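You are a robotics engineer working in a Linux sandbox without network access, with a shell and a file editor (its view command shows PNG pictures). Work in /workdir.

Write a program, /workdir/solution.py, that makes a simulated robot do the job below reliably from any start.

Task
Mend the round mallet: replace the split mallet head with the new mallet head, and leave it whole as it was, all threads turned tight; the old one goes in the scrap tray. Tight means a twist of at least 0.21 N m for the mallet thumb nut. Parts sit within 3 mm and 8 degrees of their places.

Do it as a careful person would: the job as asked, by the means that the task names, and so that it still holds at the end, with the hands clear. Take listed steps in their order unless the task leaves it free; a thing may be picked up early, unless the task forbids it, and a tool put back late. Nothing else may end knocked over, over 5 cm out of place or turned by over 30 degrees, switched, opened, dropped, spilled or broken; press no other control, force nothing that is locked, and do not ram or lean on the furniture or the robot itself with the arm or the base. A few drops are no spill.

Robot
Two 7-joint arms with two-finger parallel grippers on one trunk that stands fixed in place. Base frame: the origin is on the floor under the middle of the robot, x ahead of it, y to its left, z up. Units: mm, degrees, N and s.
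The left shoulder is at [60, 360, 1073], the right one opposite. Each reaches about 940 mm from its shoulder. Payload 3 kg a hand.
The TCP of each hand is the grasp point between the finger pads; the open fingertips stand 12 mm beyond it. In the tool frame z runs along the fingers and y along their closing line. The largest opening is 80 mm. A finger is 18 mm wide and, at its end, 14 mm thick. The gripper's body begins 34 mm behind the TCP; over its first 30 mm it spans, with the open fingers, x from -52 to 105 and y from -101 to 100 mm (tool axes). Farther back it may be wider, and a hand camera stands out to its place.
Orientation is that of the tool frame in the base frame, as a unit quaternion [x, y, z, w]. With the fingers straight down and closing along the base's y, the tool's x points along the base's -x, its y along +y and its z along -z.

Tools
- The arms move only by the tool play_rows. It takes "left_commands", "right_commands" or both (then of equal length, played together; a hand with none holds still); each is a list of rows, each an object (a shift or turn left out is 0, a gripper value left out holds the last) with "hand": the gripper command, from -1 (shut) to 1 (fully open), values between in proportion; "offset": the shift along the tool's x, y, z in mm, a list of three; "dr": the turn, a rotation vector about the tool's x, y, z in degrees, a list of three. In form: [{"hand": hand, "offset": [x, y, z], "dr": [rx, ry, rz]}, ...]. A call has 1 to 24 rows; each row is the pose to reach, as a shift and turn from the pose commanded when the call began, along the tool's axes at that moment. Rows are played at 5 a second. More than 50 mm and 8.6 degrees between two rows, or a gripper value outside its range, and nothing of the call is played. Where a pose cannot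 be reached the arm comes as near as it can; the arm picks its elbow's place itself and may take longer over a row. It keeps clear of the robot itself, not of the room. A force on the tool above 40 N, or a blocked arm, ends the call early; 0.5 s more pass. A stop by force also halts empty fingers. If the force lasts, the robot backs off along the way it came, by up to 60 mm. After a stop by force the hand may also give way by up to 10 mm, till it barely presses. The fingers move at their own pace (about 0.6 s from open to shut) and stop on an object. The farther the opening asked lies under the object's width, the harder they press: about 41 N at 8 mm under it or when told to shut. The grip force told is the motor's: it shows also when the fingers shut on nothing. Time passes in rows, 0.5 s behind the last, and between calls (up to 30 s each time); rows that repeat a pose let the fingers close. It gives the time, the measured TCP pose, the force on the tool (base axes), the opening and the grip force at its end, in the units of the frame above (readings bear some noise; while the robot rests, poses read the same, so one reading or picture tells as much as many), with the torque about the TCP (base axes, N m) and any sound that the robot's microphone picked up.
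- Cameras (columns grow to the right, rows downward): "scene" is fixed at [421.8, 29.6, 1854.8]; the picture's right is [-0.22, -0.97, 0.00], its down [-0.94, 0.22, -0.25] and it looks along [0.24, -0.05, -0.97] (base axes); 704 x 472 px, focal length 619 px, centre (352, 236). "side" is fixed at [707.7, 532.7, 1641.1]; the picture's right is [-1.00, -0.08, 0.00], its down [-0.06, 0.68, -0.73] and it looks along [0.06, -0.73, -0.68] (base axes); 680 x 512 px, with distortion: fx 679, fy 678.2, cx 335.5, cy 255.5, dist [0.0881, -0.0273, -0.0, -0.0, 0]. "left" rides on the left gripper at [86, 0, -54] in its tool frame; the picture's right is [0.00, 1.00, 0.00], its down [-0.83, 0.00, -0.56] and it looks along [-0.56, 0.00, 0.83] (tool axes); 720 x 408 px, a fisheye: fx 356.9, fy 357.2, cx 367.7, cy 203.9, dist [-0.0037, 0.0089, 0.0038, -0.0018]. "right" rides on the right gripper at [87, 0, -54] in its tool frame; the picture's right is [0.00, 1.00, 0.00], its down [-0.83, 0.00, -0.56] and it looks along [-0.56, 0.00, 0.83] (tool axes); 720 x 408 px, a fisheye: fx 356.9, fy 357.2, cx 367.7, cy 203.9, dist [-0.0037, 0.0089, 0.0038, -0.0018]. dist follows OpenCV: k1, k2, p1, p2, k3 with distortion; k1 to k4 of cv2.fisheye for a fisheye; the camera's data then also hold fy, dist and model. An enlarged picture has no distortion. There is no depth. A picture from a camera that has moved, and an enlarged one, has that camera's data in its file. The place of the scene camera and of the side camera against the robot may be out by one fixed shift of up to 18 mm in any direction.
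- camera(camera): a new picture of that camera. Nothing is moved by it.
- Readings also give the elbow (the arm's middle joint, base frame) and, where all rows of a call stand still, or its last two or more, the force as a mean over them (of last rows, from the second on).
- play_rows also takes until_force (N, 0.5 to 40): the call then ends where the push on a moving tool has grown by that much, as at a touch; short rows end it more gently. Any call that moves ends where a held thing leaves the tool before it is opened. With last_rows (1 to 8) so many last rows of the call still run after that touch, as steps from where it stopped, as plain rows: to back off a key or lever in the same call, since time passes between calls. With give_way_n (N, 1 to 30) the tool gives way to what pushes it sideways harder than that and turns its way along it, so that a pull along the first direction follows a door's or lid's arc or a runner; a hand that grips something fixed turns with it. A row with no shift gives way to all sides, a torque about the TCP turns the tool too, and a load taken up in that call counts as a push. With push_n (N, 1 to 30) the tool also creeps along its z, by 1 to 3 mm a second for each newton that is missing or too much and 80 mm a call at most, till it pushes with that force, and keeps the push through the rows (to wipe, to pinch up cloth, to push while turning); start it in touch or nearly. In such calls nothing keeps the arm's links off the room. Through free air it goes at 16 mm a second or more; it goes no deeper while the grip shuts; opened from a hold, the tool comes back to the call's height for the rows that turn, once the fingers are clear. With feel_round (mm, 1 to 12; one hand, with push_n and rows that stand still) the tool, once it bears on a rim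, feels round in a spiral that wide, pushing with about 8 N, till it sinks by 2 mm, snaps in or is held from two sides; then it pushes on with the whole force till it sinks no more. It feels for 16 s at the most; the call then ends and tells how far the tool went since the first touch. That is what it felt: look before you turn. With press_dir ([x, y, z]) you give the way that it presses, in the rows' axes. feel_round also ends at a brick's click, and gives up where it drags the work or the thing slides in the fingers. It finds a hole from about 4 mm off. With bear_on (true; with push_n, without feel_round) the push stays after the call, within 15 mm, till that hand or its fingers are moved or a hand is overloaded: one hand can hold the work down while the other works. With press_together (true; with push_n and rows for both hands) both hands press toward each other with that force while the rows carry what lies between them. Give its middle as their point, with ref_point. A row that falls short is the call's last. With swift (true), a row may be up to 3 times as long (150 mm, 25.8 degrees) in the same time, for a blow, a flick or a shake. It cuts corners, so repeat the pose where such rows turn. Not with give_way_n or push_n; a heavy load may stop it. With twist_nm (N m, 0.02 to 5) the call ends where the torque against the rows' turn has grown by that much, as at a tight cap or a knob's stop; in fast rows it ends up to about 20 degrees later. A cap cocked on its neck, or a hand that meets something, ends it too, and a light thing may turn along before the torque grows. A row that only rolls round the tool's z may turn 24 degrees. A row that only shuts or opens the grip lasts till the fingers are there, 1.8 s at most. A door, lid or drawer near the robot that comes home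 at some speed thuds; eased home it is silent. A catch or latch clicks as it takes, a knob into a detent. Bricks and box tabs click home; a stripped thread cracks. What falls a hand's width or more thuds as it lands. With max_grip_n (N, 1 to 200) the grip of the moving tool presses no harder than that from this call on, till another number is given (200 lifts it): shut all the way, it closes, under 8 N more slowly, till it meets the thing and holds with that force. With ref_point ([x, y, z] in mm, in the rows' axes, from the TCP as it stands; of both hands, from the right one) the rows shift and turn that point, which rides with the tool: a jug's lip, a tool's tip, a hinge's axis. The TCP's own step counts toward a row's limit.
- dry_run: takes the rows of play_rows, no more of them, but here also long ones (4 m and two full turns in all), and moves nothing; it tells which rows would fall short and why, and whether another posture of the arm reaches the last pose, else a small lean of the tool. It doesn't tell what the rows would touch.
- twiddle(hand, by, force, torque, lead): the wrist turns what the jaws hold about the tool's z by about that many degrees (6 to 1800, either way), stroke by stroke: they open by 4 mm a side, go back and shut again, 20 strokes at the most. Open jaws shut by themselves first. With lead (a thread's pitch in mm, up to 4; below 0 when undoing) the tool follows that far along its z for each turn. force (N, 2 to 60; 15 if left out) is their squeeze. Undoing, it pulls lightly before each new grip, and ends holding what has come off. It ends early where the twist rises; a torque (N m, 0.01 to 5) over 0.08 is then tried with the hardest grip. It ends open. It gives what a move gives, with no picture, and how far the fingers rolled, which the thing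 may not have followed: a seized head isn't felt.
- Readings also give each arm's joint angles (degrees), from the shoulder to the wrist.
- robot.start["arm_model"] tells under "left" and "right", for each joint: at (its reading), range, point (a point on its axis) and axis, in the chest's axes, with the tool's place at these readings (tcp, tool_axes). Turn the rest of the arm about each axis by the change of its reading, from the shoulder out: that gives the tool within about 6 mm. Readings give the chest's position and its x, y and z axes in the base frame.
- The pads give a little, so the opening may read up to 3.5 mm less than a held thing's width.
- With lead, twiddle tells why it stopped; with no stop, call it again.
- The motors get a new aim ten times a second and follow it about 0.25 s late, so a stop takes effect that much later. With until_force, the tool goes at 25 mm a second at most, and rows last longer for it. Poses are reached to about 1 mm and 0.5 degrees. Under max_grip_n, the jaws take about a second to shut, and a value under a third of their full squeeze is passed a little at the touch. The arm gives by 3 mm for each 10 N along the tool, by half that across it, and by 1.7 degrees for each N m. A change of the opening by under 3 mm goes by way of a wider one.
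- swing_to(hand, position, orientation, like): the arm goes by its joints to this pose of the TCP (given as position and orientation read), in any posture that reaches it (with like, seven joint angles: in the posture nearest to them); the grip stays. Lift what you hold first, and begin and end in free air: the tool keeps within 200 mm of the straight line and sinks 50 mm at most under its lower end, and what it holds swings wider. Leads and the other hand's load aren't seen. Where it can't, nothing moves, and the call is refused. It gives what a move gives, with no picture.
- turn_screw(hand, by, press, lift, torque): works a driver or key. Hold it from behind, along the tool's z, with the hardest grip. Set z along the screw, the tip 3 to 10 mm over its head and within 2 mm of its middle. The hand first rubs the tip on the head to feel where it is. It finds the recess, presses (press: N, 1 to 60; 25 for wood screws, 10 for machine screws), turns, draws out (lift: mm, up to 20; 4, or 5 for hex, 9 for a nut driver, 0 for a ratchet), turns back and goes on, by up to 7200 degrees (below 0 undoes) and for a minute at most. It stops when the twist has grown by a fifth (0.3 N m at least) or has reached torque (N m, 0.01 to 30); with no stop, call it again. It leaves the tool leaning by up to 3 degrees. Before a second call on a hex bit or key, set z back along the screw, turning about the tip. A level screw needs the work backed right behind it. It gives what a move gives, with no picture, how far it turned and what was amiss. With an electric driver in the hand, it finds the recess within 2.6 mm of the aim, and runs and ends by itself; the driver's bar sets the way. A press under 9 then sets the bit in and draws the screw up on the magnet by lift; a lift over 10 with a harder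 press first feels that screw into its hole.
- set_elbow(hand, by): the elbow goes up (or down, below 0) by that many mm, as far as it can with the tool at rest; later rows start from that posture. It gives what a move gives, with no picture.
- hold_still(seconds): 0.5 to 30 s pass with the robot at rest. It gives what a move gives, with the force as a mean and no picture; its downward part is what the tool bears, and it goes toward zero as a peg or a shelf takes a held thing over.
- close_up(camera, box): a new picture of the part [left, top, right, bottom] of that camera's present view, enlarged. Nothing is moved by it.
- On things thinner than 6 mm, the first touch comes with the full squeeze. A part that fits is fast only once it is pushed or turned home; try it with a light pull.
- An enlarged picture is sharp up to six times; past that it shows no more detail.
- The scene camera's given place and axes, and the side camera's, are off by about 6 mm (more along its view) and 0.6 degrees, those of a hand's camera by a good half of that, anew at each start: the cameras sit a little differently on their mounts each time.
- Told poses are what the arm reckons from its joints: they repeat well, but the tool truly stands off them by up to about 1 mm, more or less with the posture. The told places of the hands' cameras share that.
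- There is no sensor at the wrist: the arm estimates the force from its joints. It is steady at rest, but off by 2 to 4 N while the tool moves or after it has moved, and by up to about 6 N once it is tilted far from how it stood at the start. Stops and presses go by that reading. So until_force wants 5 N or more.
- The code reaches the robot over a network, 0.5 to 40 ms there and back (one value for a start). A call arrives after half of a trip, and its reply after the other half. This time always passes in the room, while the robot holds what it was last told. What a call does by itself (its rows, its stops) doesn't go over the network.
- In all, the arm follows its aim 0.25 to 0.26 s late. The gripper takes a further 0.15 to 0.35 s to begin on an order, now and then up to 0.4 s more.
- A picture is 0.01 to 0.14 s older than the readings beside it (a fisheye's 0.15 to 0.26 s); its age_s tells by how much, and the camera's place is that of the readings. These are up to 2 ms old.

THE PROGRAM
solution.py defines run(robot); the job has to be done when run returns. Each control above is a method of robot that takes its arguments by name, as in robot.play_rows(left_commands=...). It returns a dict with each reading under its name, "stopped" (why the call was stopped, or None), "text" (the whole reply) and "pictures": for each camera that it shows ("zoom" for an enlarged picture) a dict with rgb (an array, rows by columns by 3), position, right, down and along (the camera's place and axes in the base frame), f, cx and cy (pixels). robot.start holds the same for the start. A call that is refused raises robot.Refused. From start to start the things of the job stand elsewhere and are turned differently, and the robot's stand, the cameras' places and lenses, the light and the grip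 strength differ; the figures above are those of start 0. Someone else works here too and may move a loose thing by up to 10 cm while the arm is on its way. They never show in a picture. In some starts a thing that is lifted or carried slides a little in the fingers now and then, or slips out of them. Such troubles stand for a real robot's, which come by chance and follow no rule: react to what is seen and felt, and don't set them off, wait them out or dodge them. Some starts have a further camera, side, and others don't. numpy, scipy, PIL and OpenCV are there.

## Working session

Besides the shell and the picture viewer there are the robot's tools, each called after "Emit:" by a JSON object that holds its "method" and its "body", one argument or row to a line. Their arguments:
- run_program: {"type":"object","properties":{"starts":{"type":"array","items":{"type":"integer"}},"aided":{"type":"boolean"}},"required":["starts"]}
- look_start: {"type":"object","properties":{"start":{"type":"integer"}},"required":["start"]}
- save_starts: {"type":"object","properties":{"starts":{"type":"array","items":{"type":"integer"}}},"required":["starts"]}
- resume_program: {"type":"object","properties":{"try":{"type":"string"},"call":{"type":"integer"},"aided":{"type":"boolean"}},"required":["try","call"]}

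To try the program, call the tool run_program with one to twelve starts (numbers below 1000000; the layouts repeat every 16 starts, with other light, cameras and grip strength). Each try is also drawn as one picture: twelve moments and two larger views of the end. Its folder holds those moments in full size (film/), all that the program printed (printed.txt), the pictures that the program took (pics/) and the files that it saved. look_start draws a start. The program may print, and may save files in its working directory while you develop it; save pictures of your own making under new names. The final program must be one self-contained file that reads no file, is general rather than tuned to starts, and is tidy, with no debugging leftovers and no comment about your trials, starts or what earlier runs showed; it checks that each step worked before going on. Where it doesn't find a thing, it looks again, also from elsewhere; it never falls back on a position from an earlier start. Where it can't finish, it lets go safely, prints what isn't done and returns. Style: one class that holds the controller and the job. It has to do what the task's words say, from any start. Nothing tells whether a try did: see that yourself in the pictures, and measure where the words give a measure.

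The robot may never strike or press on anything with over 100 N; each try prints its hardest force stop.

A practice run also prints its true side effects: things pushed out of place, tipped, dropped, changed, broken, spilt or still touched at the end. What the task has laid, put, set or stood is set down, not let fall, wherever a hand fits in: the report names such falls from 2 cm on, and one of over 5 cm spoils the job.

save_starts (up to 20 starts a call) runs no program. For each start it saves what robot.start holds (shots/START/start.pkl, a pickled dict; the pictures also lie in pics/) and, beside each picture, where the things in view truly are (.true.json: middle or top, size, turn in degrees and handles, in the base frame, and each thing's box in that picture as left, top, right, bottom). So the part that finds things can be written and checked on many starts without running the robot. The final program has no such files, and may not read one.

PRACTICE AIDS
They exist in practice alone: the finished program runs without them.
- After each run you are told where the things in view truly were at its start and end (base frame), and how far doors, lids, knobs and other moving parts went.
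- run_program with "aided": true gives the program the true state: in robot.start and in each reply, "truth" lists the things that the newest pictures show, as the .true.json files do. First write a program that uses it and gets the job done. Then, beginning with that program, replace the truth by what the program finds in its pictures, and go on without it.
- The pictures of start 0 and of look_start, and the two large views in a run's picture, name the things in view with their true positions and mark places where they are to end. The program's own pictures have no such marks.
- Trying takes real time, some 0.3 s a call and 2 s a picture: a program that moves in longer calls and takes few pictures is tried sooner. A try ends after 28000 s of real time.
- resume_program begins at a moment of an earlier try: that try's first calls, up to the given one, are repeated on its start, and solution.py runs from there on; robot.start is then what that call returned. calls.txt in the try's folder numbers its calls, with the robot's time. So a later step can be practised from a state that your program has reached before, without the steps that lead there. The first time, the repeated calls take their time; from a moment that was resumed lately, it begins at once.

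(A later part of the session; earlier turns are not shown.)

```bash
cd /workdir; sed -n 420,884p src/b_job.py
```

```text
        self.travel(self.collar, axes, opening=80)
        one = self.sight_mallet()
        self.roll(-180 * SENSE[hand])
        self.go(self.highest(self.collar, axes), rotation(180 * UP) @ axes)
        other, axes = self.sight_mallet(), self.pose()[1]
        collar = (one + other) / 2
        touch = collar + (HEIGHT["handle"] + FINGERTIP) * UP + 6 * axes[:, 1]
        self.go(touch + 18 * UP, opening=0)
        if self.feel_to(touch - 18 * UP, axes, step=1.8) is None:
            raise RuntimeError("the stud is not felt where it is seen")
        collar[2] = self.pose()[0][2] - FINGERTIP - HEIGHT["handle"]
        self.offset[hand] = (collar - other) @ axes
        self.collar, self.bench = collar, collar[2] - BENCH_BELOW_COLLAR
        self.touched[hand] = collar[2]
        self.rise()

    # Planning

    def obstacles(self, without=None):
        """Points on all that stands on the bench, apart from one part."""
        base = np.append(self.collar[:2], self.bench)
        columns = [(base, BLOCK_RADIUS, BLOCK_HEIGHT), (base, RADIUS["handle"], BENCH_BELOW_COLLAR),
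                   (base, 8, BENCH_BELOW_COLLAR + HEIGHT["handle"])]
        columns += [(base, RADIUS[part], BENCH_BELOW_COLLAR + SEAT[part] + HEIGHT[part]) for part in self.mounted[1:]]
        columns += [(foot, RADIUS[part], HEIGHT[part]) for part, (foot, _) in self.loose.items() if part != without]
        return np.vstack([*(column(*c) for c in columns), tray_points(*self.tray), self.clutter])

    def in_tray(self, foot):
        if self.tray is None:
            return False
        middle, yaw = self.tray
        return (np.abs((foot - middle) @ rotation(yaw * UP))[:2] < np.array(TRAY_SIZE[:2]) / 2 - 15).all()

    def places(self, part, goal):
        """Where a part's foot may go, as (cost, foot)."""
        if goal == "mallet":
            return [(0, self.collar + SEAT[part] * UP)]
        if goal == "tray":
            floor = self.tray[0] + TRAY_FLOOR * UP
            return [(0, floor)] + [(8, foot) for foot in ring(floor, 12, 8)]
        cells, room = MAP[::10, ::10].reshape(-1, 2), self.room[::10, ::10].ravel()
        space = np.minimum(room, cdist(cells, self.obstacles(part)[:, :2]).min(1)) - RADIUS[part]
        cost = 0.04 * apart(cells, self.collar) + 0.8 * np.maximum(65 - space, 0)
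        return [(cost[k], np.append(cells[k], self.bench)) for k in np.argsort(cost) if space[k] > 25]

    def stance(self, hand, part, axis, upright, places, limit=np.inf):
        """The best of some places to hold a part at, and the tool's axes there: (cost, foot, axes)."""
        shoulder, best = self.shoulder[hand], (limit, None, None)
        points, present = self.obstacles(part), self.state[hand + "_joint angles"][6]
        for place_cost, foot in places:
            at_mallet = apart(foot, self.collar) < 10
            tcp, bearing = grasp_point(part, foot, axis, upright), bearing_of(foot - shoulder)
            hover = np.append(tcp[:2], self.collar[2] + 145 + GRIP[part][0]) if at_mallet else tcp + 50 * UP
            if place_cost >= best[0] or np.linalg.norm(tcp - shoulder) > FULL_STRETCH + WRIST_OFFSET + TOOL_LENGTH:
                continue
            near, joints = points[apart(points, tcp) < 350], EASY_ROLLS
            if lies(axis):
                joint = (SENSE[hand] * (bearing - bearing_of(axis)) - ROLL_RANGE[0]) % 360 + ROLL_RANGE[0]
                joints = [joint] if joint < ROLL_RANGE[1] and abs(upright[0]) < 0.3 else []
            for cost, joint in sorted((place_cost + 0.03 * (abs(j - present) + abs(j + 40)), j) for j in joints):
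                if cost >= best[0]:
                    break
                axes = tool_axes(bearing - SENSE[hand] * joint, upright)
                stretch = np.linalg.norm(wrist_of(shoulder, hover, axes)[0] - shoulder)
                cost += 0.4 * max(stretch - 665, 0) if stretch < FULL_STRETCH else np.inf
                if cost < best[0] and not at_mallet:
                    gap = clearance(shoulder, tcp, axes, OPENING[part], near, self.bench)
                    cost += max(28 - gap, 0) + 4 * max(12 - gap, 0) if gap > 1 else np.inf
                if cost < best[0]:
                    best = (cost, foot, axes)
        return best

    def plan(self, part, foot, axis, goal):
        """The hand, and its axes, that can best take a part from here and also bring it to its goal."""
        places, best = self.places(part, goal), (np.inf, None, None)
        for lean in (0, -8, 8, -15, 15, -22, 22, -30, 30):
            upright = rotation([0, -lean, 0]) @ -UP
            for hand in SENSE:
                cost = 0.8 * abs(lean) + 8 * (hand != self.hand) + 6 * (hand not in self.touched)
                cost, _, axes = self.stance(hand, part, axis, upright, [(cost, foot)], best[0])
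                if axes is not None and axis[2] > 0.6:
                    cost += self.stance(hand, part, UP, upright, places, min(best[0] - cost + 1, 200))[0]
                if cost < best[0]:
                    best = (cost, hand, axes)
        if best[1] is None:
            raise RuntimeError(f"no hand can get at the {part}")
        return best[1:]

    # Handling the parts

    def where(self, part):
        """A part's foot and axis."""
        return self.loose.get(part) or (self.collar + (SEAT[part] + self.raised) * UP, UP)

    def approach(self, part, goal):
        """Bring an open hand over a part, and see that the part is where the hand is aimed."""
        for _ in range(6):
            foot, axis = self.where(part)
            hand, axes = self.plan(part, foot, axis, goal)
            if axis[2] < 0.6 and other_hand(hand) not in self.touched:
                self.use(other_hand(hand))
            self.use(hand)
            self.travel(grasp_point(part, foot, axis, UP @ axes), axes, opening=OPENING[part])
            if part in self.mounted:
                if self.see_top(part):
                    return
                break
            elif not self.look_round():
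                self.go(grasp_point(part, *self.where(part), UP @ axes) + 42 * UP, axes, step=20)
                if not self.see_loose(part):
                    break
                if apart(self.where(part)[0], foot) < 6 and self.where(part)[1] @ axis > 0.98:
                    return
        raise RuntimeError(f"the {part} is not where it was")

    def topple(self, part):
        """Push a flat part that stands on its edge over onto its foot."""
        foot, axis = self.where(part)
        tcp, axes = foot + (RADIUS[part] / 2 + FINGERTIP) * UP, self.pose()[1]
        self.go(tcp + 32 * axis + 30 * UP, opening=0)
        self.reach(tcp + 32 * axis, axes)
        self.feel_to(tcp - 10 * axis, axes, step=5)

    def pick(self, part, goal):
        self.approach(part, goal)
        foot, axis = self.where(part)
        if lies(axis) and HEIGHT[part] < RADIUS[part]:
            self.topple(part)
            raise RuntimeError(f"the {part} stood on its edge")
        axes = self.pose()[1]
        tcp = grasp_point(part, foot, axis, UP @ axes)
        self.go(tcp + 28 * UP if part in self.loose else np.append(tcp[:2], self.collar[2] + 116), axes)
        self.reach(tcp, axes)
        self.grip(0)
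        if part in self.loose:
            self.take_up(part, foot, axis)
        elif not self.lift_off(part):
            raise RuntimeError(f"the {part} sticks to the handle")

    def lift_off(self, part):
        """Lift the gripped top part a little; puts it back and gives False if the mallet comes along."""
        tcp, axes = self.pose()
        lift = HEIGHT[part] / 2
        self.go(tcp + lift * UP, step=lift / 3, within=4)
        pic = self.mallet_picture()
        stayed, came = (fit(pic, solid(self.mounted[:-1]), self.collar + z * UP, shift=1.5) for z in (0, lift - 1))
        if (came if came[2] > stayed[2] + 0.06 else stayed)[0][2] > self.collar[2] + lift / 2:
            self.feel_to(tcp, axes)
            return False
        self.take_up(part, self.where(part)[0] + self.pose()[0] - tcp, UP)
        return True

    def take_up(self, part, foot, axis):
        """Note that the shut fingers hold a part in this pose."""
        if not self.holds(part):
            raise RuntimeError(f"the fingers did not get the {part}")
        tcp, axes = self.pose()
        self.load = (part, (foot - tcp) @ axes, axis @ axes)
        self.forget(part)
        self.lost, self.misses = None, []

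    def forget(self, part):
        self.loose.pop(part, None)
        if part in self.mounted:
            self.mounted.remove(part)
            self.raised = 0.0

    def hand_over(self):
        """Pass a load that is held by its side or its foot to the other hand, which takes it by its top."""
        giver, taker, part = self.hand, other_hand(self.hand), self.load[0]
        across = np.array([0, np.sign(self.shoulder[taker][1]), 0])
        meeting = np.array([self.collar[0] + 50, 0, self.collar[2] + 250])
        self.travel(meeting - 40 * across, tool_axes(bearing_of(across)))
        upright_pose = self.pose()
        axes = frame(-UP, across)
        axes = turn_between(axes @ self.load[2], across) @ axes
        try:
            self.go(meeting - axes @ self.load[1], axes)
            self.see_load(self.picture(giver, column(meeting - 45 * UP, HEIGHT[part] + 20, 90)))
            self.take_over(taker, -UP if "head" in part else np.array([-1.0, 0, 0]))
        finally:
            tcp, axes = upright_pose
            self.go(tcp, axes if self.hand == giver else tool_axes(0), within=20)

    def take_over(self, taker, camera_side):
        """Grip what the hand at work holds out; whichever hand then is empty goes to its rest pose."""
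        giver, load = self.hand, self.load
        tcp, axes = self.pose()
        part, foot, axis = load[0], tcp + axes @ load[1], axes @ load[2]
        tcp, axes = foot + (GRIP[part][0] + 1.5 + FINGERTIP) * axis, frame(camera_side, -axis)
        self.hand, self.load = taker, None
        try:
            self.go(tcp + 110 * axis, axes, opening=OPENING[part])
            self.go(tcp + 30 * axis, axes, step=20)
            self.reach(tcp, axes)
            self.grip(0)
            self.take_up(part, foot, axis)
        finally:
            self.hand, holder = (giver, taker) if self.load else (taker, giver)
            self.load = self.load or load
            self.grip(OPENING[part])
            tcp, axes = self.pose()
            self.go(tcp - 80 * axes[:, 2], within=20, step=20)
            self.go(self.pose()[0], tool_axes(0), within=20)
            self.retreat()
            self.hand = holder

    def holding_at(self, foot):
        """The pose near the present one that has the load upright with its foot here."""
        axes = self.pose()[1]
        axes = turn_between(axes @ self.load[2], UP) @ axes
        return foot - axes @ self.load[1], axes

    def carry(self, goal):
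        """Bring the load over the best place at its goal; gives that place."""
        part, foot, upright = self.load
        for _ in range(4):
            _, place, axes = self.stance(self.hand, part, UP, upright, self.places(part, goal))
            if place is None:
                raise RuntimeError(f"the {part} cannot be brought to the {goal}")
            self.travel(place - axes @ foot, axes)
            if goal == "mallet":
                return place
            if not self.look_round():
                return place if goal == "bench" else min(
                    (spot for _, spot in self.places(part, goal)), key=lambda spot: apart(spot, place))
        raise RuntimeError("things do not stay in their places")

    def let_go(self):
        part, self.load = self.load[0], None
        self.grip(OPENING[part])

    def set_down(self, goal):
        """Stand the load on the bench or in the tray."""
        part, place = self.load[0], self.carry(goal)
        self.go(*self.holding_at(place + 45 * UP), step=20)
        self.see_load(self.picture(self.hand, column(place + 42 * UP, RADIUS[part] + 10, HEIGHT[part] + 6)))
        self.go(*self.holding_at(place + 35 * UP))
        met = self.feel_to(*self.holding_at(place - 8 * UP))
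        if met is None or met > 14:
            self.room[apart(MAP, place) < 40] = 0
            if goal == "tray":
                self.retreat()
                self.spot_tray(self.picture("scene"))
            raise RuntimeError(f"the {part} does not come to stand in its place")
        self.let_go()
        self.loose[part] = (place, UP)
        self.go(self.pose()[0] + 42 * UP, step=20)
        if not self.see_loose(part) or goal == "tray" and not self.in_tray(self.loose[part][0]):
            raise RuntimeError(f"the {part} does not stand where it was put")

    def line_up(self):
        """Hold the load upright over the stud and measure both; gives the collar as the stud's tip has it."""
        for _ in range(3):
            self.go(*self.holding_at(self.collar + (HEIGHT["handle"] + 24) * UP))
            pic = self.mallet_picture()
            self.see_load(pic)
            if (self.pose()[1] @ self.load[2])[2] > np.cos(np.radians(1.5)):
                break
        if self.load[0] != "new head":
            self.collar = self.see_mallet(pic, self.mounted)
        if self.load[0] in ("washer", "nut"):
            return fit(pic, STUD_TIP, self.collar, shift=(1, 1, 0))[0]
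        return self.collar

    def slide_on(self):
        """Slide the load down the handle: to its seat, or the nut to where the thread begins."""
        part = self.load[0]
        lift = THREAD if part == "nut" else 0.0
        self.carry("mallet")
        for ahead, aside in AIMS:
            aim = self.line_up() + rotation(bearing_of(-self.pose()[1][:, 0]) * UP) @ [ahead, aside, 0]
            for gap in (14, 5):
                self.go(*self.holding_at(aim + (HEIGHT["handle"] + gap) * UP))
            if (self.feel_to(*self.holding_at(aim + (SEAT[part] + lift - 4) * UP)) or 0) < 7.5:
                break
            self.rise()
        else:
            raise RuntimeError(f"the {part} catches on its way down")
        self.let_go()
        self.mounted.append(part)
        self.raised = lift
        self.rise()
        if not self.see_top(part) or abs(self.raised - lift) > SEAT_PLAY:
            raise RuntimeError(f"the {part} does not sit as it should")

    def recover(self, part):
        """After a step that failed: get clear, and find the part again unless it is still held."""
        if self.load and self.holds():
            return self.rise()
        self.load = None
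        if self.hand:
            self.grip(min(80, max(OPENING[part], self.reading("gripper_width"))))
            self.rise()
        if part in self.mounted or self.hand and apart(self.pose()[0], self.collar) < 100:
            self.over_mallet()
            if self.see_top(part, range(0, HEIGHT["handle"] - SEAT[part] + 4, 5)):
                self.loose.pop(part, None)
                return
        if part in self.loose:
            self.misses.append(under(part, *self.loose[part]))
        self.forget(part)
        self.lost = part
        self.survey(part)

    def transfer(self, part, goal):
        """Bring a part to the bench, the tray or the mallet, trying again after a mishap."""
        def attempt():
            if part == "nut" and part in self.mounted:
                self.unscrew()
            elif not self.load:
                self.pick(part, goal)
            if self.load[2][2] > -0.7:
                self.hand_over()
            if self.stance(self.hand, part, UP, self.load[2], self.places(part, goal))[1] is None:
                self.set_down("bench")
                self.pick(part, goal)
            if goal == "mallet":
                self.slide_on()
            else:
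                self.set_down(goal)

        self.persist(attempt, lambda: self.recover(part), tries=6)

    @staticmethod
    def persist(attempt, recover, tries):
        for _ in range(tries - 1):
            try:
                return attempt()
            except RuntimeError as mishap:
                print(f"Trying again: {mishap}.")
                recover()
        return attempt()

    # The thread

    def face_nut(self):
        self.over_mallet()
        if not self.see_top("nut"):
            raise RuntimeError("the nut is not seen on the mallet")

    def grasp_nut(self, joint):
        """Put the open fingers round the nut, with the last joint at this angle."""
        self.roll(self.roll_to(joint), opening=40)
        tcp = grasp_point("nut", *self.where("nut"), -UP)
        axes = tool_axes(bearing_of(-self.pose()[1][:, 0]))
        if self.pose()[0][2] > tcp[2] + 10:
            self.go(tcp + 20 * UP, axes)
            self.reach(tcp, axes)
        else:
            self.go(tcp, axes)

    def stroke(self, way, **options):
        """Take a new hold and turn the nut as far as the wrist goes: way 1 tightens, -1 undoes."""
        begin, end = ROLL_RANGE[::way * SENSE[self.hand]]
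        self.grasp_nut(begin)
        angle = self.roll_to(end)
        stopped = self.roll(angle, opening=0, press=1.2 if way > 0 else 0, **options)
        if not self.holds("nut"):
            raise RuntimeError("the fingers do not hold the nut")
        self.raised = np.clip(self.raised - (angle - self.roll_to(end)) / 360 * PITCH, 0, THREAD)
        return stopped

    def unscrew(self):
        """Turn the nut off its thread; ends holding it."""
        self.face_nut()
        needed = int((THREAD - self.raised) / PITCH * 360 / np.ptp(ROLL_RANGE)) + 1
        for count in range(1, needed + 8):
            self.stroke(-1)
            if count >= needed and self.lift_off("nut"):
                return
        raise RuntimeError("the nut does not come off")

    def bears_twist(self, twist):
        """Take a new hold and turn the nut slowly; gives whether the twist rises that far."""
        self.grasp_nut(np.mean(ROLL_RANGE))
        self.grip(0)
        return bool(self.roll(33, step=1.5, twist_nm=twist))

    def tighten(self):
        """Run the nut down and turn it tight."""
        self.face_nut()
        tight = any(self.stroke(1, twist_nm=RUN_DOWN_TWIST) and any(map(self.bears_twist, TIGHT_TWISTS))
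                    for _ in range(14))
        self.grip(48)
        self.rise()
        if not self.see_top("nut", range(0, 10, 3)) or self.raised > SEAT_PLAY:
            raise RuntimeError("the nut does not sit on the washer")
        if not tight:
            raise RuntimeError("the nut does not get tight")

    def fasten(self):
        """Screw the nut on; if it runs wrong, it is taken off and put on anew."""
        def attempt():
            self.transfer("nut", "mallet")
            self.tighten()

        self.persist(attempt, lambda: self.recover("nut"), tries=3)

    # The job

    def find_mallet(self):
        for hand in SENSE:
            self.switch_to(hand)
        for pic in self.views():
            self.collar = self.spot_mallet(pic, self.shoulder["left"][2] + np.arange(-260, 40, 30))
            if self.collar is not None:
                break
        else:
            raise RuntimeError("the mallet is nowhere to be seen")
        first_sight = self.collar
        self.use()
        if pic["camera"] == "scene":
            self.offset["scene"] += self.collar - first_sight

    def find_others(self):
        self.park()
        scene = self.picture("scene")
        covered = self.map_bench(scene)
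        self.survey("tray")
        self.survey("new head")
        self.map_clutter(scene, covered)

    def check_tray(self):
        """See that the split head still stands in the tray, and put it back if not."""
        self.survey("split head")
        self.spot_tray(self.picture("scene"))
        if not self.in_tray(self.loose["split head"][0]):
            self.transfer("split head", "tray")

    def put_aside(self):
        """Stand what is still held on the bench, or else on whatever is under it, and open the hand."""
        if self.load and self.holds():
            with suppress(RuntimeError):
                self.set_down("bench")
        if self.load and self.holds():
            with suppress(RuntimeError):
                self.feel_to(*self.holding_at(np.append(self.pose()[0][:2], self.bench - 8)), step=4)
        if self.load:
            self.let_go()
        elif self.hand:
            self.grip(max(self.reading("gripper_width"), 62))

    def mend(self):
        steps = [("find the mallet", partial(self.persist, self.find_mallet, self.park, 3)),
                 ("find the tray and the new head", partial(self.persist, self.find_others, self.park, 2))]
        steps += [(f"take the {part} off", partial(self.transfer, part, "bench")) for part in ("nut", "washer", "hoop")]
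        steps += [("put the split head in the tray", partial(self.transfer, "split head", "tray"))]
        steps += [(f"put the {part} on", partial(self.transfer, part, "mallet")) for part in ("new head", "hoop", "washer")]
        steps += [("screw the nut tight", self.fasten), ("check the tray", self.check_tray)]
        try:
            while steps:
                steps[0][1]()
                steps.pop(0)
            print("Done: the mallet has its new head and a tight nut, and the split head is in the tray.")
        except (RuntimeError, self.robot.Refused) as trouble:
            print(f"Stopped: {trouble}. Not done: {', '.join(name for name, _ in steps)}.")
            with suppress(RuntimeError, self.robot.Refused):
                self.put_aside()
        with suppress(RuntimeError, self.robot.Refused):
            self.park()


def run(robot):
    MalletRepair(robot).mend()
```

```bash
cd /workdir; cat src/z_trace.py src/y_flip.py src/y_drop.py; cat dev/ed.py dev/c2.py dev/p3.py; ls dev runs
```

```text
# ---- development trace
import time as _time, functools as _ft
_log = open("trace.txt", "w"); _n = [0]; _job = [None]; _depth = [0]
np.set_printoptions(precision=1, suppress=True, linewidth=250)
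def _p(*a):
    print("%6.1f" % _job[0].state["time_s"], " " * _depth[0], *a, file=_log, flush=True)
def _s(v):
    if isinstance(v, dict): return "pic"
    if isinstance(v, np.ndarray): return str(v) if v.size < 4 else ("yaw%.0f/lean%.1f" % (bearing_of(-v[:, 0]), np.degrees(np.arccos(min(1, -v[2, 2])))) if v.shape == (3, 3) else "arr")
    if isinstance(v, (tuple, list)): return "(" + ",".join(_s(x) for x in v[:4]) + ")"
    return "%.2f" % v if isinstance(v, float) else str(v)
_fit = fit
def fit(pic, shape, foot, axis=UP, shift=3.0, tilt=0.0):
    f, a, e = _fit(pic, shape, foot, axis, shift, tilt)
    _p("fit#%d" % pic["n"], len(shape), f, "d", f - foot, *(("tilt", np.degrees(a[:2])) if tilt else ()), "e%.2f" % e)
    im = pic.setdefault("draw", pic["rgb"][:, :, ::-1].copy()); A = turn_between(UP, a)
    for u in project(pic, f + outline(shape, (pic["position"] - f) @ A)[0][:, 2] @ A.T):
        if np.abs(u).max() < 5000: cv2.circle(im, (int(u[0]), int(u[1])), 2, (0, 255, 0), -1)
    cv2.imwrite("f%03d.jpg" % pic["n"], im, [1, 80])
    return f, a, e
def _wrap(name):
    old = getattr(MalletRepair, name)
    def new(self, *a, **k):
        _job[0] = self; _p(">", name, *map(_s, a)); _depth[0] += 1; t = _time.process_time()
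        try: r = old(self, *a, **k)
        except Exception as e:
            _p("!!", name, repr(e)); raise
        finally: _depth[0] -= 1
        if r is not None: _p("<", name, _s(r), *(["cpu%.1f" % (_time.process_time() - t)] if _time.process_time() - t > 1 else []))
        return r
    setattr(MalletRepair, name, new)
for _m in "calibrate spot_mallet see_top look_round plan pick carry set_down slide_on recover transfer unscrew lift_off check_tray put_aside tighten bears_twist survey feel_to hand_over take_over look_at".split(): _wrap(_m)
_see_top = MalletRepair.see_top
def _st(self, *a, **k):
    r = _see_top(self, *a, **k); _p("   raised %.2f" % self.raised, "collar", self.collar); return r
MalletRepair.see_top = _st
_play = MalletRepair.play
def _play2(self, rows, opening=None, **k):
    _job[0] = self; r = _play(self, rows, opening, **k); st = self.state; h = self.hand
    extra = [l[:140] for l in st["text"].split("\n") if not l.startswith(("left", "right", "chest", "time_s", "stops so", "hardest", "stopped in row")) or l.startswith("stopped") and "as was asked" not in l]
    if k or r or extra or len(rows) == 1 and opening is not None or abs(st[h + "_joint angles"][2]) > 90:
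        _p(" play", h[0], len(rows), k or "", np.array(st[h + "_position"]), "F", np.array(st[h + "_force"]), "Tz", st[h + "_torque"][2], "w", st[h + "_gripper_width"], "g", st[h + "_finger_force"], "q", np.round(st[h + "_joint angles"]).astype(int), extra or "")
    return r
MalletRepair.play = _play2
class _Spy:
    def __init__(s, r): s.r = r; s.truth = None; s.calls = 0
    def __getattr__(s, n):
        f = getattr(s.r, n)
        if n not in ("camera", "close_up", "play_rows", "set_elbow", "swing_to"): return f
        def g(**k):
            rep = f(**k); s.calls += 1
            if n in ("camera", "close_up"): s.truth = rep.get("truth")
            elif n != "play_rows": _p(" ", n, np.round(rep[k["hand"] + "_joint angles"]).astype(int))
            return rep
        return g
_pic = MalletRepair.picture
def _pic2(self, camera, around=None):
    _job[0] = self; p = _pic(self, camera, around); _n[0] += 1; p["n"] = _n[0]
    T = [(t["name"][:3] + t["name"].split()[-1][:3], t["centre"][:2], t["foot_top_z"][0], *([t["tilt"]] if t["tilt"] else [])) for t in self.robot.truth or [] if any(w in t["name"] for w in ("head", "hoop", "washer", "nut", "handle")) and "foot_top_z" in t]
    _p("pic#%d" % _n[0], "call", self.robot.calls, camera, "zoom" if around is not None else "wide", str(T).replace(".0", "").replace("'", "").replace(", ", ",") if T and around is not None else "")
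    if around is None: cv2.imwrite("f%03d.jpg" % _n[0], p["rgb"][:, :, ::-1], [1, 85])
    return p
MalletRepair.picture = _pic2
import pickle as _pk
_tr = MalletRepair.transfer
def _tr2(self, *a):
    d = {k: v for k, v in self.__dict__.items() if k not in ("robot", "state")}
    d["lens"] = {c: dict(p, rgb=np.zeros(p["rgb"].shape[:2] + (0,))) for c, p in self.lens.items()}
    d["room"] = self.room.astype(np.float16)
    _pk.dump(d, open("state%03d.pkl" % self.robot.calls, "wb")); _p("STATE", self.robot.calls)
    return _tr(self, *a)
MalletRepair.transfer = _tr2
_run = run
def run(robot):
    try: _run(_Spy(robot))
    except Exception as e:
        import traceback; traceback.print_exc(file=_log); print("CRASH", repr(e))
    j = _job[0]
    _p("END", {k: v for k, v in j.offset.items()}, j.collar, j.loose, j.tray)

# ---- development: put parts down the wrong way up on purpose
_dropped = set()
def _drop(self):
    part, foot, axis = self.load; _dropped.add(part)
    if "head" in part:
        _sd(self, "bench"); foot = self.loose[part][0]; axes = self.pose()[1]
        cells = MAP[::4, ::4].reshape(-1, 2); way = max(ring(0, 1, 12), key=lambda w: min(self.room.ravel()[apart(MAP, foot + 80 * w).argmin()], apart(self.obstacles(part), foot + 80 * w).min()))
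        top = foot + 74 * UP
        self.go(top - 48 * way + 40 * UP, opening=0); self.go(top - 48 * way); self.follow([(top + 20 * way, axes)], step=8)
        _p("DROPPED", part); raise RuntimeError("knocked over on purpose")
    me = self.hand
    if other_hand(me) not in self.touched: raise SystemExit("calibrate first")
    self.load = (part, foot + HEIGHT[part] * axis, -axis)
    self.see_load = lambda pic: None
    try:
        self.hand_over()
    finally:
        del self.see_load
    place = self.carry("bench")
    self.go(*self.holding_at(place + 35 * UP), step=20)
    self.feel_to(*self.holding_at(place - 8 * UP))
    self.let_go(); _p("DROPPED", part, place)
    raise RuntimeError("flipped on purpose")
_sd = MalletRepair.set_down
def _sd2(self, goal):
    if self.load[0] not in _dropped: _drop(self)
    return _sd(self, goal)
MalletRepair.set_down = _sd2
_so = MalletRepair.slide_on
def _so2(self):
    if self.load[0] not in _dropped: _drop(self)
    return _so(self)
MalletRepair.slide_on = _so2
_fo = MalletRepair.find_others
def _fo2(self):
    self.use("left"); self.use("right"); _fo(self)
MalletRepair.find_others = _fo2

# ---- development: let parts fall on purpose
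_dropped = set()
def _drop(self):
    part = self.load[0]; _dropped.add(part)
    s = self.shoulder[self.hand]
    cells, room = MAP[::10, ::10].reshape(-1, 2), self.room[::10, ::10].ravel()
    space = np.minimum(room, cdist(cells, self.obstacles()[:, :2]).min(1)) - 0.3 * np.maximum(apart(cells, s) - 720, 0)
    place = np.append(cells[space.argmax()], self.collar[2] + 175)
    b = bearing_of(place - s); axes = tool_axes(b + 180)
    self.travel(place, axes, within=8); self.go(place, axes, within=8)
    side = rotation(b * UP)[:, 1]
    try: self.go(place, rotation(-_TILT * side) @ axes, within=30)
    except RuntimeError as e: _p("tilt", e)
    self.play([{}, {}, {}, {}], 80); _p("DROPPED", part, place)
    self.go(place, axes, within=30)
    raise RuntimeError("dropped on purpose")
_TILT = 105
_sd = MalletRepair.set_down
def _sd2(self, goal):
    if self.load[0] not in _dropped: _drop(self)
    return _sd(self, goal)
MalletRepair.set_down = _sd2
_so = MalletRepair.slide_on
def _so2(self):
    if self.load[0] not in _dropped: _drop(self)
    return _so(self)
MalletRepair.slide_on = _so2
import re
class Ed:
    def __init__(s,p): s.p=p; s.s=open(p).read()
    def rep(s,a,b,n=1):
        assert s.s.count(a)>=1 and (n==0 or s.s.count(a)==n), (s.s.count(a), a)
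        s.s=s.s.replace(a,b)
    def method(s,name,new):
        m=re.search(r"(    @staticmethod\n)?    def %s\(.*?(?=\n\n    def |\n\n    @|\n\n    # |\n\n\ndef )"%name,s.s,re.S)
        assert m,name
        s.s=s.s[:m.start()]+new.strip("\n")+s.s[m.end():] if new else s.s[:m.start()-2]+s.s[m.end():]
    def func(s,name,new):
        m=re.search(r"^def %s\(.*?(?=\n\n\n|\n\Z)"%name,s.s,re.S|re.M)
        assert m,name
        s.s=s.s[:m.start()]+new.strip("\n")+s.s[m.end():]
    def save(s): open(s.p,'w').write(s.s)
import sys,glob,json,re,pickle,os
exec(open('src/a_vision.py').read())
np.set_printoptions(precision=2,suppress=True,linewidth=200)
names={'newhea':'new head','brahoo':'hoop','crowas':'washer','malnut':'nut','splhea':'split head'}
def loadf(f):
    p=json.load(open(f)); p={k:(np.array(v) if isinstance(v,list) and k!='dist' else v) for k,v in p.items()}
    p['rgb']=np.ascontiguousarray(cv2.imread(f[:-5]+'.png')[:,:,::-1]); return p
def each(d):
    """wide pictures of a run with the true places of the parts (from the next or previous zoom's truth)"""
    tr=open(d+'/trace.txt').read().split('\n')
    end=[l for l in tr if ' END ' in l]
    if not end: return
    off={c:np.array([float(v) for v in re.search(c+r"': array\(\[(.*?)\]",end[0]).group(1).split(',')]) for c in ('left','right','scene')}
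    files=[f for f in sorted(glob.glob(d+'/pics/*.json')) if '/000_' not in f and 'true' not in f]
    pics=[(l,re.search(r'pic#(\d+) call \d+ (\w+) (\w+)',l)) for l in tr if 'pic#' in l]
    for i,(l,m) in enumerate(pics):
        if m[3]!='wide' or int(m[1])<6: continue
        nxt=[l2 for l2,m2 in pics[i+1:i+2] if m2[3]=='zoom']
        if not nxt: continue
        T={names[a]:(np.array([float(x),float(y),float(z)]),int(float(t or 0))) for a,x,y,z,t in re.findall(r'\((\w+),\[([-\d.]+),([-\d.]+)\],([\d.]+),?([\d.]*)\)',nxt[0]) if a in names and float(z)<856}
        p=loadf(files[int(m[1])-1]); cam=m[2]
        if cam=='scene': p['position']=p['position']+off[cam]
        else:
            R=np.array([p['right'],p['down'],p['along']]).T; L=np.array([[0,1,0],[-.83,0,-.56],[-.56,0,.83]]).T
            p['position']=p['position']+R@np.linalg.inv(L)@off[cam]
        p['tint']=bench_tint(p['rgb']); p['tints']=tints(p['rgb'])-p['tint']; p['tone']=np.log(p['rgb'].astype(np.float32)+20)
        yield int(m[1]),cam,p,T
if __name__=='__main__':
    out=[]
    for d in sorted(glob.glob('runs/01[14789]_*')):
        for n,cam,p,T in each(d):
            for part,(foot,tilt) in T.items():
                if 20<tilt<160: continue
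                r={'washer':11,'nut':10,'hoop':25.5}.get(part,15)
                px=project(p,ring(foot+HEIGHT[part]*UP,r,16)[None])
                h,w=p['rgb'].shape[:2]
                if px.min()<8 or px[...,0].max()>w-8 or px[...,1].max()>h-8: continue
                if cam!='scene' and px[...,1].max()>290: continue
                t=np.median(sample(p['tints'],px)[0],0); lk=sample(likeness(p,part),px).mean()
                out.append((d[5:],n,cam,part,tilt,t,p['tint'],lk))
    pickle.dump(out,open('dev/c2.pkl','wb'))
    for part in names.values():
        for cam in ('scene','hand'):
            o=[x for x in out if x[3]==part and (x[2]=='scene')==(cam=='scene')]
            if o:
                t=np.array([x[5] for x in o]); lk=np.array([x[7] for x in o])
                print(part,cam,len(o),'p5',np.percentile(t,5,axis=0),'med',np.median(t,0),'p95',np.percentile(t,95,axis=0),'lik',np.percentile(lk,[5,20,50]))
import sys; sys.path.insert(0,'dev')
from p1 import *
import glob,re
def load(d,n):
    f=[f for f in sorted(glob.glob(d+'/pics/*.json')) if '/000_' not in f and 'true' not in f][n-1]
    p=json.load(open(f)); p={k:(np.array(v) if isinstance(v,list) and k!='dist' else v) for k,v in p.items()}
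    p['rgb']=np.ascontiguousarray(cv2.imread(f[:-5]+'.png')[:,:,::-1]); return p
if __name__=='__main__':
    d='runs/014_start24'
    j,p=setup(24); raw=load(d,7)
    j.robot.camera=lambda camera:{'pictures':{'scene':raw}}
    j.offset['scene']=np.array([-16.6,-12.6,11.5]); j.collar=np.array([613.7,-80.9,965.2]); j.bench=849.8
    j.tray=(np.array([832.5,-82.5,850]),18)
    j.state=dict(j.state)
    for h,s in (('left',1),('right',-1)):
        j.state[h+'_position']=[410,520*s,1253]; j.state[h+'_elbow']=[-41,376*s,1383]
    p=j.picture('scene'); j.map_clutter(p,j.map_bench(p))
    im=np.clip(from_above(p,p['rgb'][:,:,::-1].copy(),850.),0,255); im[j.room<1]//=2; im[~j.on_bench]//=2
    cell=lambda q:tuple(int(v) for v in((q[:2]-MAP[0,0])/CELL)[::-1])
    for q in j.clutter: cv2.circle(im,cell(q),1,(0,0,255),-1)
    for q in tray_points(*j.tray): cv2.circle(im,cell(q),1,(0,255,0),-1)
    cv2.imwrite('dev/o.png',cv2.resize(im[::-1,::-1],None,fx=2.5,fy=2.5))
    j.mounted=['handle','split head']
    for lean in (0,-8,8,-15,15,-22,22,-30,30):
        up=rotation([0,-lean,0])@-UP
        print(lean,[j.stance(h,'split head',UP,up,j.places('split head','tray'))[0] for h in SENSE])
dev:
arm.py
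b1.py
b2.py
base.py
c1.py
c2.pkl
c2.py
cam.py
data.py
ed.py
lib.py
m_left0.png
m_left1.png
m_right0.png
m_right1.png
m_scene0.png
m_scene1.png
m_side0.png
m_side1.png
mont.py
o.png
p1.py
p2.py
p3.py
psheet.py
s1.py
s2.py
sheet.py
t1.py
t2.py
t2b.py
t3.py
t4.py
t5.py
top.py
v1.py
v2.py
v3.py
vis.py
x1.py
x2.py
x3.py
x4.py
x5.py

runs:
002_start0
003_start0
004_start0
005_start0
005_start16
006_start0
006_start2
006_start3
006_start4
006_start5
006_start6
006_start7
006_start8
008_start0
008_start14
008_start16
008_start2
009_start0
009_start14
009_start16
009_start2
010_start14
011_start0
011_start17
011_start18
011_start21
011_start23
011_start24
011_start26
011_start28
012_start17
013_start17
014_start0
014_start1
014_start24
014_start9
015_start1
016_start1
017_start11
017_start13
017_start2
017_start3
018_start11
018_start13
018_start2
018_start3
019_start10
019_start12
019_start15
019_start2
```

```bash
cd /workdir; cat dev/p1.py; grep -n "DROPPED\|!!\|survey\|look_at" runs/019_start10/trace.txt | cut -c1-200 | tail -40; grep -n "left the tool\|row 1\|row 2" runs/019_start15/trace.txt | cut -c1-330
```

```text
import sys,time,pickle,json
src=open('src/a_vision.py').read()+open('src/b_job.py').read(); exec(src)
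np.set_printoptions(precision=0,suppress=True)
class R: pass
def setup(k):
    d=f'shots/{k}'; st=pickle.load(open(d+'/start.pkl','rb')); r=R(); r.start=st
    r.camera=lambda camera:{'pictures':st['pictures']}
    T={t['name']:t for c in st['pictures'] for t in json.load(open(f'{d}/pics/000_{c}.true.json'))['things']}
    j=MalletRepair(r); j.collar=np.array(T['mallet thumb nut']['centre'])-91*UP; j.bench=850.
    j.loose['new head']=(np.array(T['new mallet head']['centre'])-36*UP,UP); j.tray=(np.array(T['mallet scrap']['top'])-4*UP,T['mallet scrap']['yaw'])
    p=j.picture('scene'); br=likeness(p,'nut'); C=max((x for z in range(840,1100,40) for x in peaks(ring_scores(p,br,RINGS['mallet'],z),z,1,0.15)),key=lambda c:c[0])[1]
    ray=unit(C+99*UP-p['position']); C=C+ray*(966-C[2])/ray[2]; C=fit(p,solid(j.mounted),C,shift=(4,4,1))[0]; j.offset['scene']=j.collar-C; p=j.picture('scene')
    j.map_clutter(p,j.map_bench(p))
    j.hand=min(SENSE,key=lambda s:apart(j.shoulder[s],j.collar)); j.touched={j.hand:966}
    return j,p
if __name__=='__main__':
  ims=[]
  for k in map(int,sys.argv[1:]):
    j,p=setup(k)
    im=np.clip(from_above(p,p['rgb'][:,:,::-1].copy(),850.),0,255); im[j.room<1]//=2
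    cell=lambda q:tuple(int(v) for v in((q[:2]-MAP[0,0])/CELL)[::-1])
    for q in j.clutter: cv2.circle(im,cell(q),1,(0,0,255),-1)
    out=[]; t=time.time()
    for part,goal in [('nut','bench'),('washer','bench'),('hoop','bench'),('split head','tray'),('new head','mallet'),('hoop','mallet'),('washer','mallet'),('nut','mallet')]:
        foot,axis=j.where(part)
        try: h,axes=j.plan(part,foot,axis,goal)
        except RuntimeError as e: out.append(str(e)); break
        j.hand=h; j.touched[h]=966; up=UP@axes
        if goal!='mallet':
            j.mounted.remove(part); c,foot,axes=j.stance(h,part,UP,up,j.places(part,goal))
        tcp=grasp_point(part,foot,UP,up); gap=clearance(j.shoulder[h],tcp,axes,OPENING[part],j.obstacles(part),850.)
        out.append('%s:%s l%d y%d g%d s%d'%(part[:2],h[0],np.degrees(np.arcsin(up[0])).round(),bearing_of(-axes[:,0]),gap,np.linalg.norm(wrist_of(j.shoulder[h],tcp,axes)[0]-j.shoulder[h])))
        if goal=='mallet': j.loose.pop(part); j.mounted.append(part)
        else: j.loose[part]=(foot,UP); cv2.circle(im,cell(foot),int(RADIUS[part]/CELL),(0,255,0),1)
    print(k,' | '.join(out[:5]+[o[:4] for o in out[5:]]),'%.1fs'%(time.time()-t)); ims.append(im[::-1,::-1])
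  while len(ims)%4: ims.append(0*ims[0])
  cv2.imwrite('dev/o.png',np.vstack([np.hstack(ims[i:i+4]) for i in range(0,len(ims),4)]))
429: 375.4     > look_at scene washer [952.5 302.5 849.7]
445: 375.4     < look_at (0.39,([957.3 303.8 872.7],[-0.9  0.  -0.4]))
446: 375.4     > look_at scene washer [952.5 337.5 849.7]
462: 375.4     < look_at (0.28,None)
465: 375.4     !! plan RuntimeError('no hand can get at the washer')
466: 375.4    !! pick RuntimeError('no hand can get at the washer')
468: 375.4    > survey washer
470: 375.4     > look_at scene washer [955.  540.  849.7]
486: 375.4     < look_at (0.28,None)
487: 375.4     > look_at scene washer [952.5 302.5 849.7]
503: 375.4     < look_at (0.37,None)
504: 375.4     > look_at scene washer [560.  -30.  849.7]
520: 375.4     < look_at (0.42,([559.3 -29.7 870.9],[0. 1. 0.]))
521: 375.4     > look_at scene washer [952.5 337.5 849.7]
537: 375.4     < look_at (0.28,None)
540: 375.4     !! plan RuntimeError('no hand can get at the washer')
541: 375.4    !! pick RuntimeError('no hand can get at the washer')
543: 375.4    > survey washer
545: 375.4     > look_at scene washer [955.  540.  849.7]
561: 375.4     < look_at (0.29,None)
562: 375.4     > look_at scene washer [560.  -30.  849.7]
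578: 375.4     < look_at (0.41,([561.  -29.6 870.9],[-0.  1.  0.]))
579: 375.4     > look_at scene washer [952.5 302.5 849.7]
595: 375.4     < look_at (0.40,([957.2 301.7 872.7],[-0.9  0.  -0.4]))
596: 375.4     > look_at scene washer [952.5 337.5 849.7]
612: 375.4     < look_at (0.28,None)
615: 375.4     !! plan RuntimeError('no hand can get at the washer')
616: 375.4    !! pick RuntimeError('no hand can get at the washer')
618: 375.4    > survey washer
620: 375.4     > look_at scene washer [955.  540.  849.7]
636: 375.4     < look_at (0.27,None)
637: 375.4     > look_at scene washer [560.  -30.  849.7]
653: 375.4     < look_at (0.40,([564.7 -29.7 870.9],[-0.  1.  0.]))
654: 375.4     > look_at scene washer [952.5 302.5 849.7]
670: 375.4     < look_at (0.42,([943.5 291.7 869.5],[ 0.9 -0.1  0.3]))
671: 375.4     > look_at scene washer [952.5 337.5 849.7]
687: 375.4     < look_at (0.29,None)
690: 375.4     !! plan RuntimeError('no hand can get at the washer')
691: 375.4    !! pick RuntimeError('no hand can get at the washer')
692: 375.4   !! transfer RuntimeError('no hand can get at the washer')
583: 532.4     play l 2  [799.4 240.1 897.3] F [-1.   1.3 -0.2] Tz -0.22 w 0.0 g 28.8 q [  4  47   8  75  -6  58 -27] ['stopped in row 2 (left hand): the held thing left the tool; the commanded pose is now the measured one']
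584: 532.4    !! set_down RuntimeError('stopped in row 2 (left hand): the held thing left the tool; the commanded pose is now the measured one')
639: 561.5     play l 12  [ 800.5  239.8 1110.4] F [-0.1  1.8 -0.9] Tz -0.04 w 0.0 g 28.2 q [  5  43   7  50  -5  88 -28] ['stopped in row 1 (left hand): the held thing left the tool; the commanded pose is now the measured one']
640: 561.5    !! set_down RuntimeError('stopped in row 1 (left hand): the held thing left the tool; the commanded pose is now the measured one')
1077: 913.7    play r 14 {'twist_nm': 0.25} [ 564.6  -29.5 1063.3] F [ 0.4 -2.7 -0.9] Tz -0.02 w 28.8 g 36.2 q [ 23  10  11 107  -2  63  29] ['stopped in row 13 (right hand): the torque grew by the amount asked; the commanded pose is now the measured one']
```

```bash
cd /workdir; sed -n 545,700p runs/019_start15/trace.txt | grep -v "fit#" | cut -c1-260
```

```text
 482.6     pic#53 call 236 right wide 
 482.6    < look_round False
 486.5    > look_at right hoop [ 550.8 -185.5  849. ]
 486.5     pic#54 call 238 right zoom [(newhea,[586,76],850),(brahoo,[550,-186],850,180),(crowas,[726,-161],850),(malnut,[625,-160],850),(splhea,[565,-30],966),(malhan,[565,-30],858)]
 486.5    < look_at (0.59,([ 548.8 -186.2  862.5],[-0. -0. -1.])) cpu1.2
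 488.5    > feel_to [ 548.8 -186.2  862.9] yaw65/lean0.3
 490.7      play r 8 {'until_force': 7} [ 549.  -186.7  862.4] F [-0.2 -2.9 -1.3] Tz 0.19 w 75.2 g 0.0 q [ 17  15   2 134  -1  31 -45] 
 492.3     play r 1  [ 549.  -186.7  862.4] F [ 0.1 -2.8 -1.6] Tz 0.12 w 56.0 g 36.0 q [ 17  15   3 134  -1  31 -45] 
 492.3   > hand_over
 500.5    pic#55 call 245 right zoom [(newhea,[586,76],850),(brahoo,[616,5],1180,90),(crowas,[726,-161],850),(malnut,[625,-160],850),(splhea,[565,-30],966),(malhan,[565,-30],858)]
 500.5    > take_over left [-1.  0.  0.]
 505.5     > feel_to [ 615.    12.  1214.7] yaw0/lean89.9
 507.8       play l 9 {'until_force': 7} [ 614.8   11.5 1214.8] F [ 1.3  3.7 -2.9] Tz -0.09 w 75.2 g 0.0 q [  4   8  13 112  97  74 -30] 
 509.5      play l 1  [ 614.7   11.4 1215.7] F [ 1.9  2.  -1.3] Tz -0.12 w 56.3 g 36.0 q [  4   8  13 112  97  74 -30] 
 510.6      play r 1  [ 614.9    0.1 1215.2] F [ 1.7 -4.5 -3.6] Tz 0.12 w 75.2 g 0.0 q [   6    8   13  111   98   73 -121] 
 523.2   > set_down bench
 523.2    > carry bench
 526.7     > look_round
 526.7      pic#56 call 256 left wide 
 526.7     < look_round False
 526.7    < carry [800. 240. 849.]
 530.5    pic#57 call 258 left zoom [(newhea,[586,76],850),(brahoo,[801,238],896),(crowas,[726,-161],850),(malnut,[625,-160],850),(splhea,[565,-30],966),(malhan,[565,-30],858)]
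 532.4     play l 2  [799.4 240.1 897.3] F [-1.   1.3 -0.2] Tz -0.22 w 0.0 g 28.8 q [  4  47   8  75  -6  58 -27] ['stopped in row 2 (left hand): the held thing left the tool; the commanded pose is now the measured one']
 532.4    !! set_down RuntimeError('stopped in row 2 (left hand): the held thing left the tool; the commanded pose is now the measured one')
 532.4   > recover hoop
 533.7     play l 1  [799.4 240.1 897.2] F [-0.8  2.1 -0.9] Tz -0.21 w 75.5 g 0.0 q [  4  47   8  75  -6  58 -27] 
 536.6    > survey hoop
 540.3     pic#58 call 263 scene wide 
 540.3     > look_at scene hoop [802.5 242.5 849. ]
 540.3      pic#59 call 264 scene zoom [(newhea,[586,76],850),(brahoo,[801,238],850),(crowas,[726,-161],850),(malnut,[625,-160],850),(splhea,[565,-30],966)]
 540.3     < look_at (0.75,([803.7 242.2 849. ],[0. 0. 1.]))
 540.3   > pick hoop bench
 540.3    > plan hoop [803.7 242.2 849. ] [0. 0. 1.] bench
 540.3    < plan (left,yaw-39/lean0.0)
 546.0    > look_round
 546.0     pic#60 call 266 left wide 
 546.0    < look_round False
 549.6    > look_at left hoop [803.7 242.2 849. ]
 549.6     pic#61 call 268 left zoom [(newhea,[586,76],850),(brahoo,[801,238],850),(crowas,[726,-161],850),(malnut,[625,-160],850),(splhea,[565,-30],966),(malhan,[565,-30],858)]
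 549.6    < look_at (0.66,([799.4 238.7 849. ],[0. 0. 1.])) cpu1.2
 551.7    > feel_to [799.4 238.7 863. ] yaw-39/lean0.4
 554.0      play l 9 {'until_force': 7} [799.5 238.5 862.5] F [0.6 2.9 0.4] Tz -0.08 w 75.5 g 0.0 q [  5  50   6  74  -6  56 -27] 
 555.7     play l 1  [799.5 238.5 862.6] F [0.7 2.1 1.1] Tz -0.05 w 56.0 g 35.6 q [  5  50   6  74  -6  56 -27] 
 555.7   > set_down bench
 555.7    > carry bench
 560.0      play l 2  [ 800.5  240.  1110.4] F [-0.1  2.5  0.2] Tz -0.12 w 45.8 g 0.1 q [  5  43   7  50  -5  88 -28] ['heard: thud']
 560.0     > look_round
 560.0      pic#62 call 274 left wide 
 560.0     < look_round False
 560.0    < carry [800. 240. 849.]
 561.5     play l 12  [ 800.5  239.8 1110.4] F [-0.1  1.8 -0.9] Tz -0.04 w 0.0 g 28.2 q [  5  43   7  50  -5  88 -28] ['stopped in row 1 (left hand): the held thing left the tool; the commanded pose is now the measured one']
 561.5    !! set_down RuntimeError('stopped in row 1 (left hand): the held thing left the tool; the commanded pose is now the measured one')
 561.5   > recover hoop
 562.9     play l 1  [ 800.7  239.8 1109.9] F [ 1.4  3.4 -1.7] Tz 0.02 w 74.6 g 0.1 q [  5  43   7  50  -5  88 -28] 
 562.9    > survey hoop
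 566.6     pic#63 call 278 scene wide 
 566.6     > look_at scene hoop [802.5 245.  849. ]
 566.6      pic#64 call 279 scene zoom [(newhea,[586,76],850),(brahoo,[802,241],850),(crowas,[726,-161],850),(malnut,[625,-160],850),(splhea,[565,-30],966)]
 566.6     < look_at (0.75,([804.9 244.7 849. ],[0. 0. 1.]))
 566.6   > pick hoop bench
 566.6    > plan hoop [804.9 244.7 849. ] [0. 0. 1.] bench
 566.6    < plan (left,yaw-39/lean0.0)
 573.0    > look_round
 573.0     pic#65 call 282 left wide 
 573.0    < look_round False
 576.7    > look_at left hoop [804.9 244.7 849. ]
 576.7     pic#66 call 284 left zoom [(newhea,[586,76],850),(brahoo,[802,241],850),(crowas,[726,-161],850),(malnut,[625,-160],850),(splhea,[565,-30],966),(malhan,[565,-30],858)]
 576.7    < look_at (0.66,([800.1 241.8 849. ],[0. 0. 1.])) cpu1.2
 578.8    > feel_to [800.1 241.8 863. ] yaw-39/lean0.4
 580.9      play l 8 {'until_force': 7} [799.7 241.7 863. ] F [2.  1.  0.1] Tz 0.04 w 74.6 g 0.0 q [  5  50   6  73  -6  57 -27] 
 582.6     play l 1  [799.7 241.7 863. ] F [ 0.8  0.6 -0.3] Tz -0.01 w 55.7 g 35.6 q [  5  50   6  73  -6  57 -27] 
 582.6   > set_down bench
 582.6    > carry bench
 586.9     > look_round
 586.9      pic#67 call 290 left wide 
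 586.9     < look_round False
 586.9    < carry [800. 240. 849.]
 590.5    pic#68 call 292 left zoom [(newhea,[586,76],850),(brahoo,[801,238],895),(crowas,[726,-161],850),(malnut,[625,-160],850),(splhea,[565,-30],966),(malhan,[565,-30],858)]
 591.5    > feel_to [798.6 240.9 855.6] yaw-39/lean0.4
 595.7      play l 19 {'until_force': 7} [798.7 240.4 863. ] F [ 0.6  0.9 -1.9] Tz -0.12 w 55.7 g 35.8 q [  5  50   6  74  -6  56 -27] 
 595.7    < feel_to 7.45
 596.8     play l 1  [798.7 240.4 862.9] F [ 1.1 -0.5 -1. ] Tz -0.1 w 74.6 g 0.1 q [  5  50   6  74  -6  56 -27] 
 598.1    > look_at left hoop [800. 240. 849.]
```

```bash
cd /workdir; ls runs/019_start15 | grep -v "^f[0-9]\|^state"; cat runs/019_start15/printed.txt; for f in runs/019_start15/*.txt; do echo $f; done; grep -l "left the tool\|thud" runs/*/trace.txt
```

```text
calls.txt
film
film.png
pics
printed.txt
solution.py
trace.txt
Trying again: flipped on purpose.
Trying again: flipped on purpose.
Trying again: the washer is not where it was.
Trying again: flipped on purpose.
Trying again: stopped in row 2 (left hand): the held thing left the tool; the commanded pose is now the measured one.
Trying again: stopped in row 1 (left hand): the held thing left the tool; the commanded pose is now the measured one.
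Trying again: knocked over on purpose.
Trying again: knocked over on purpose.
Done: the mallet has its new head and a tight nut, and the split head is in the tray.
runs/019_start15/calls.txt
runs/019_start15/printed.txt
runs/019_start15/trace.txt
runs/011_start0/trace.txt
runs/011_start24/trace.txt
runs/014_start24/trace.txt
runs/017_start11/trace.txt
runs/017_start3/trace.txt
runs/019_start10/trace.txt
runs/019_start15/trace.txt
```

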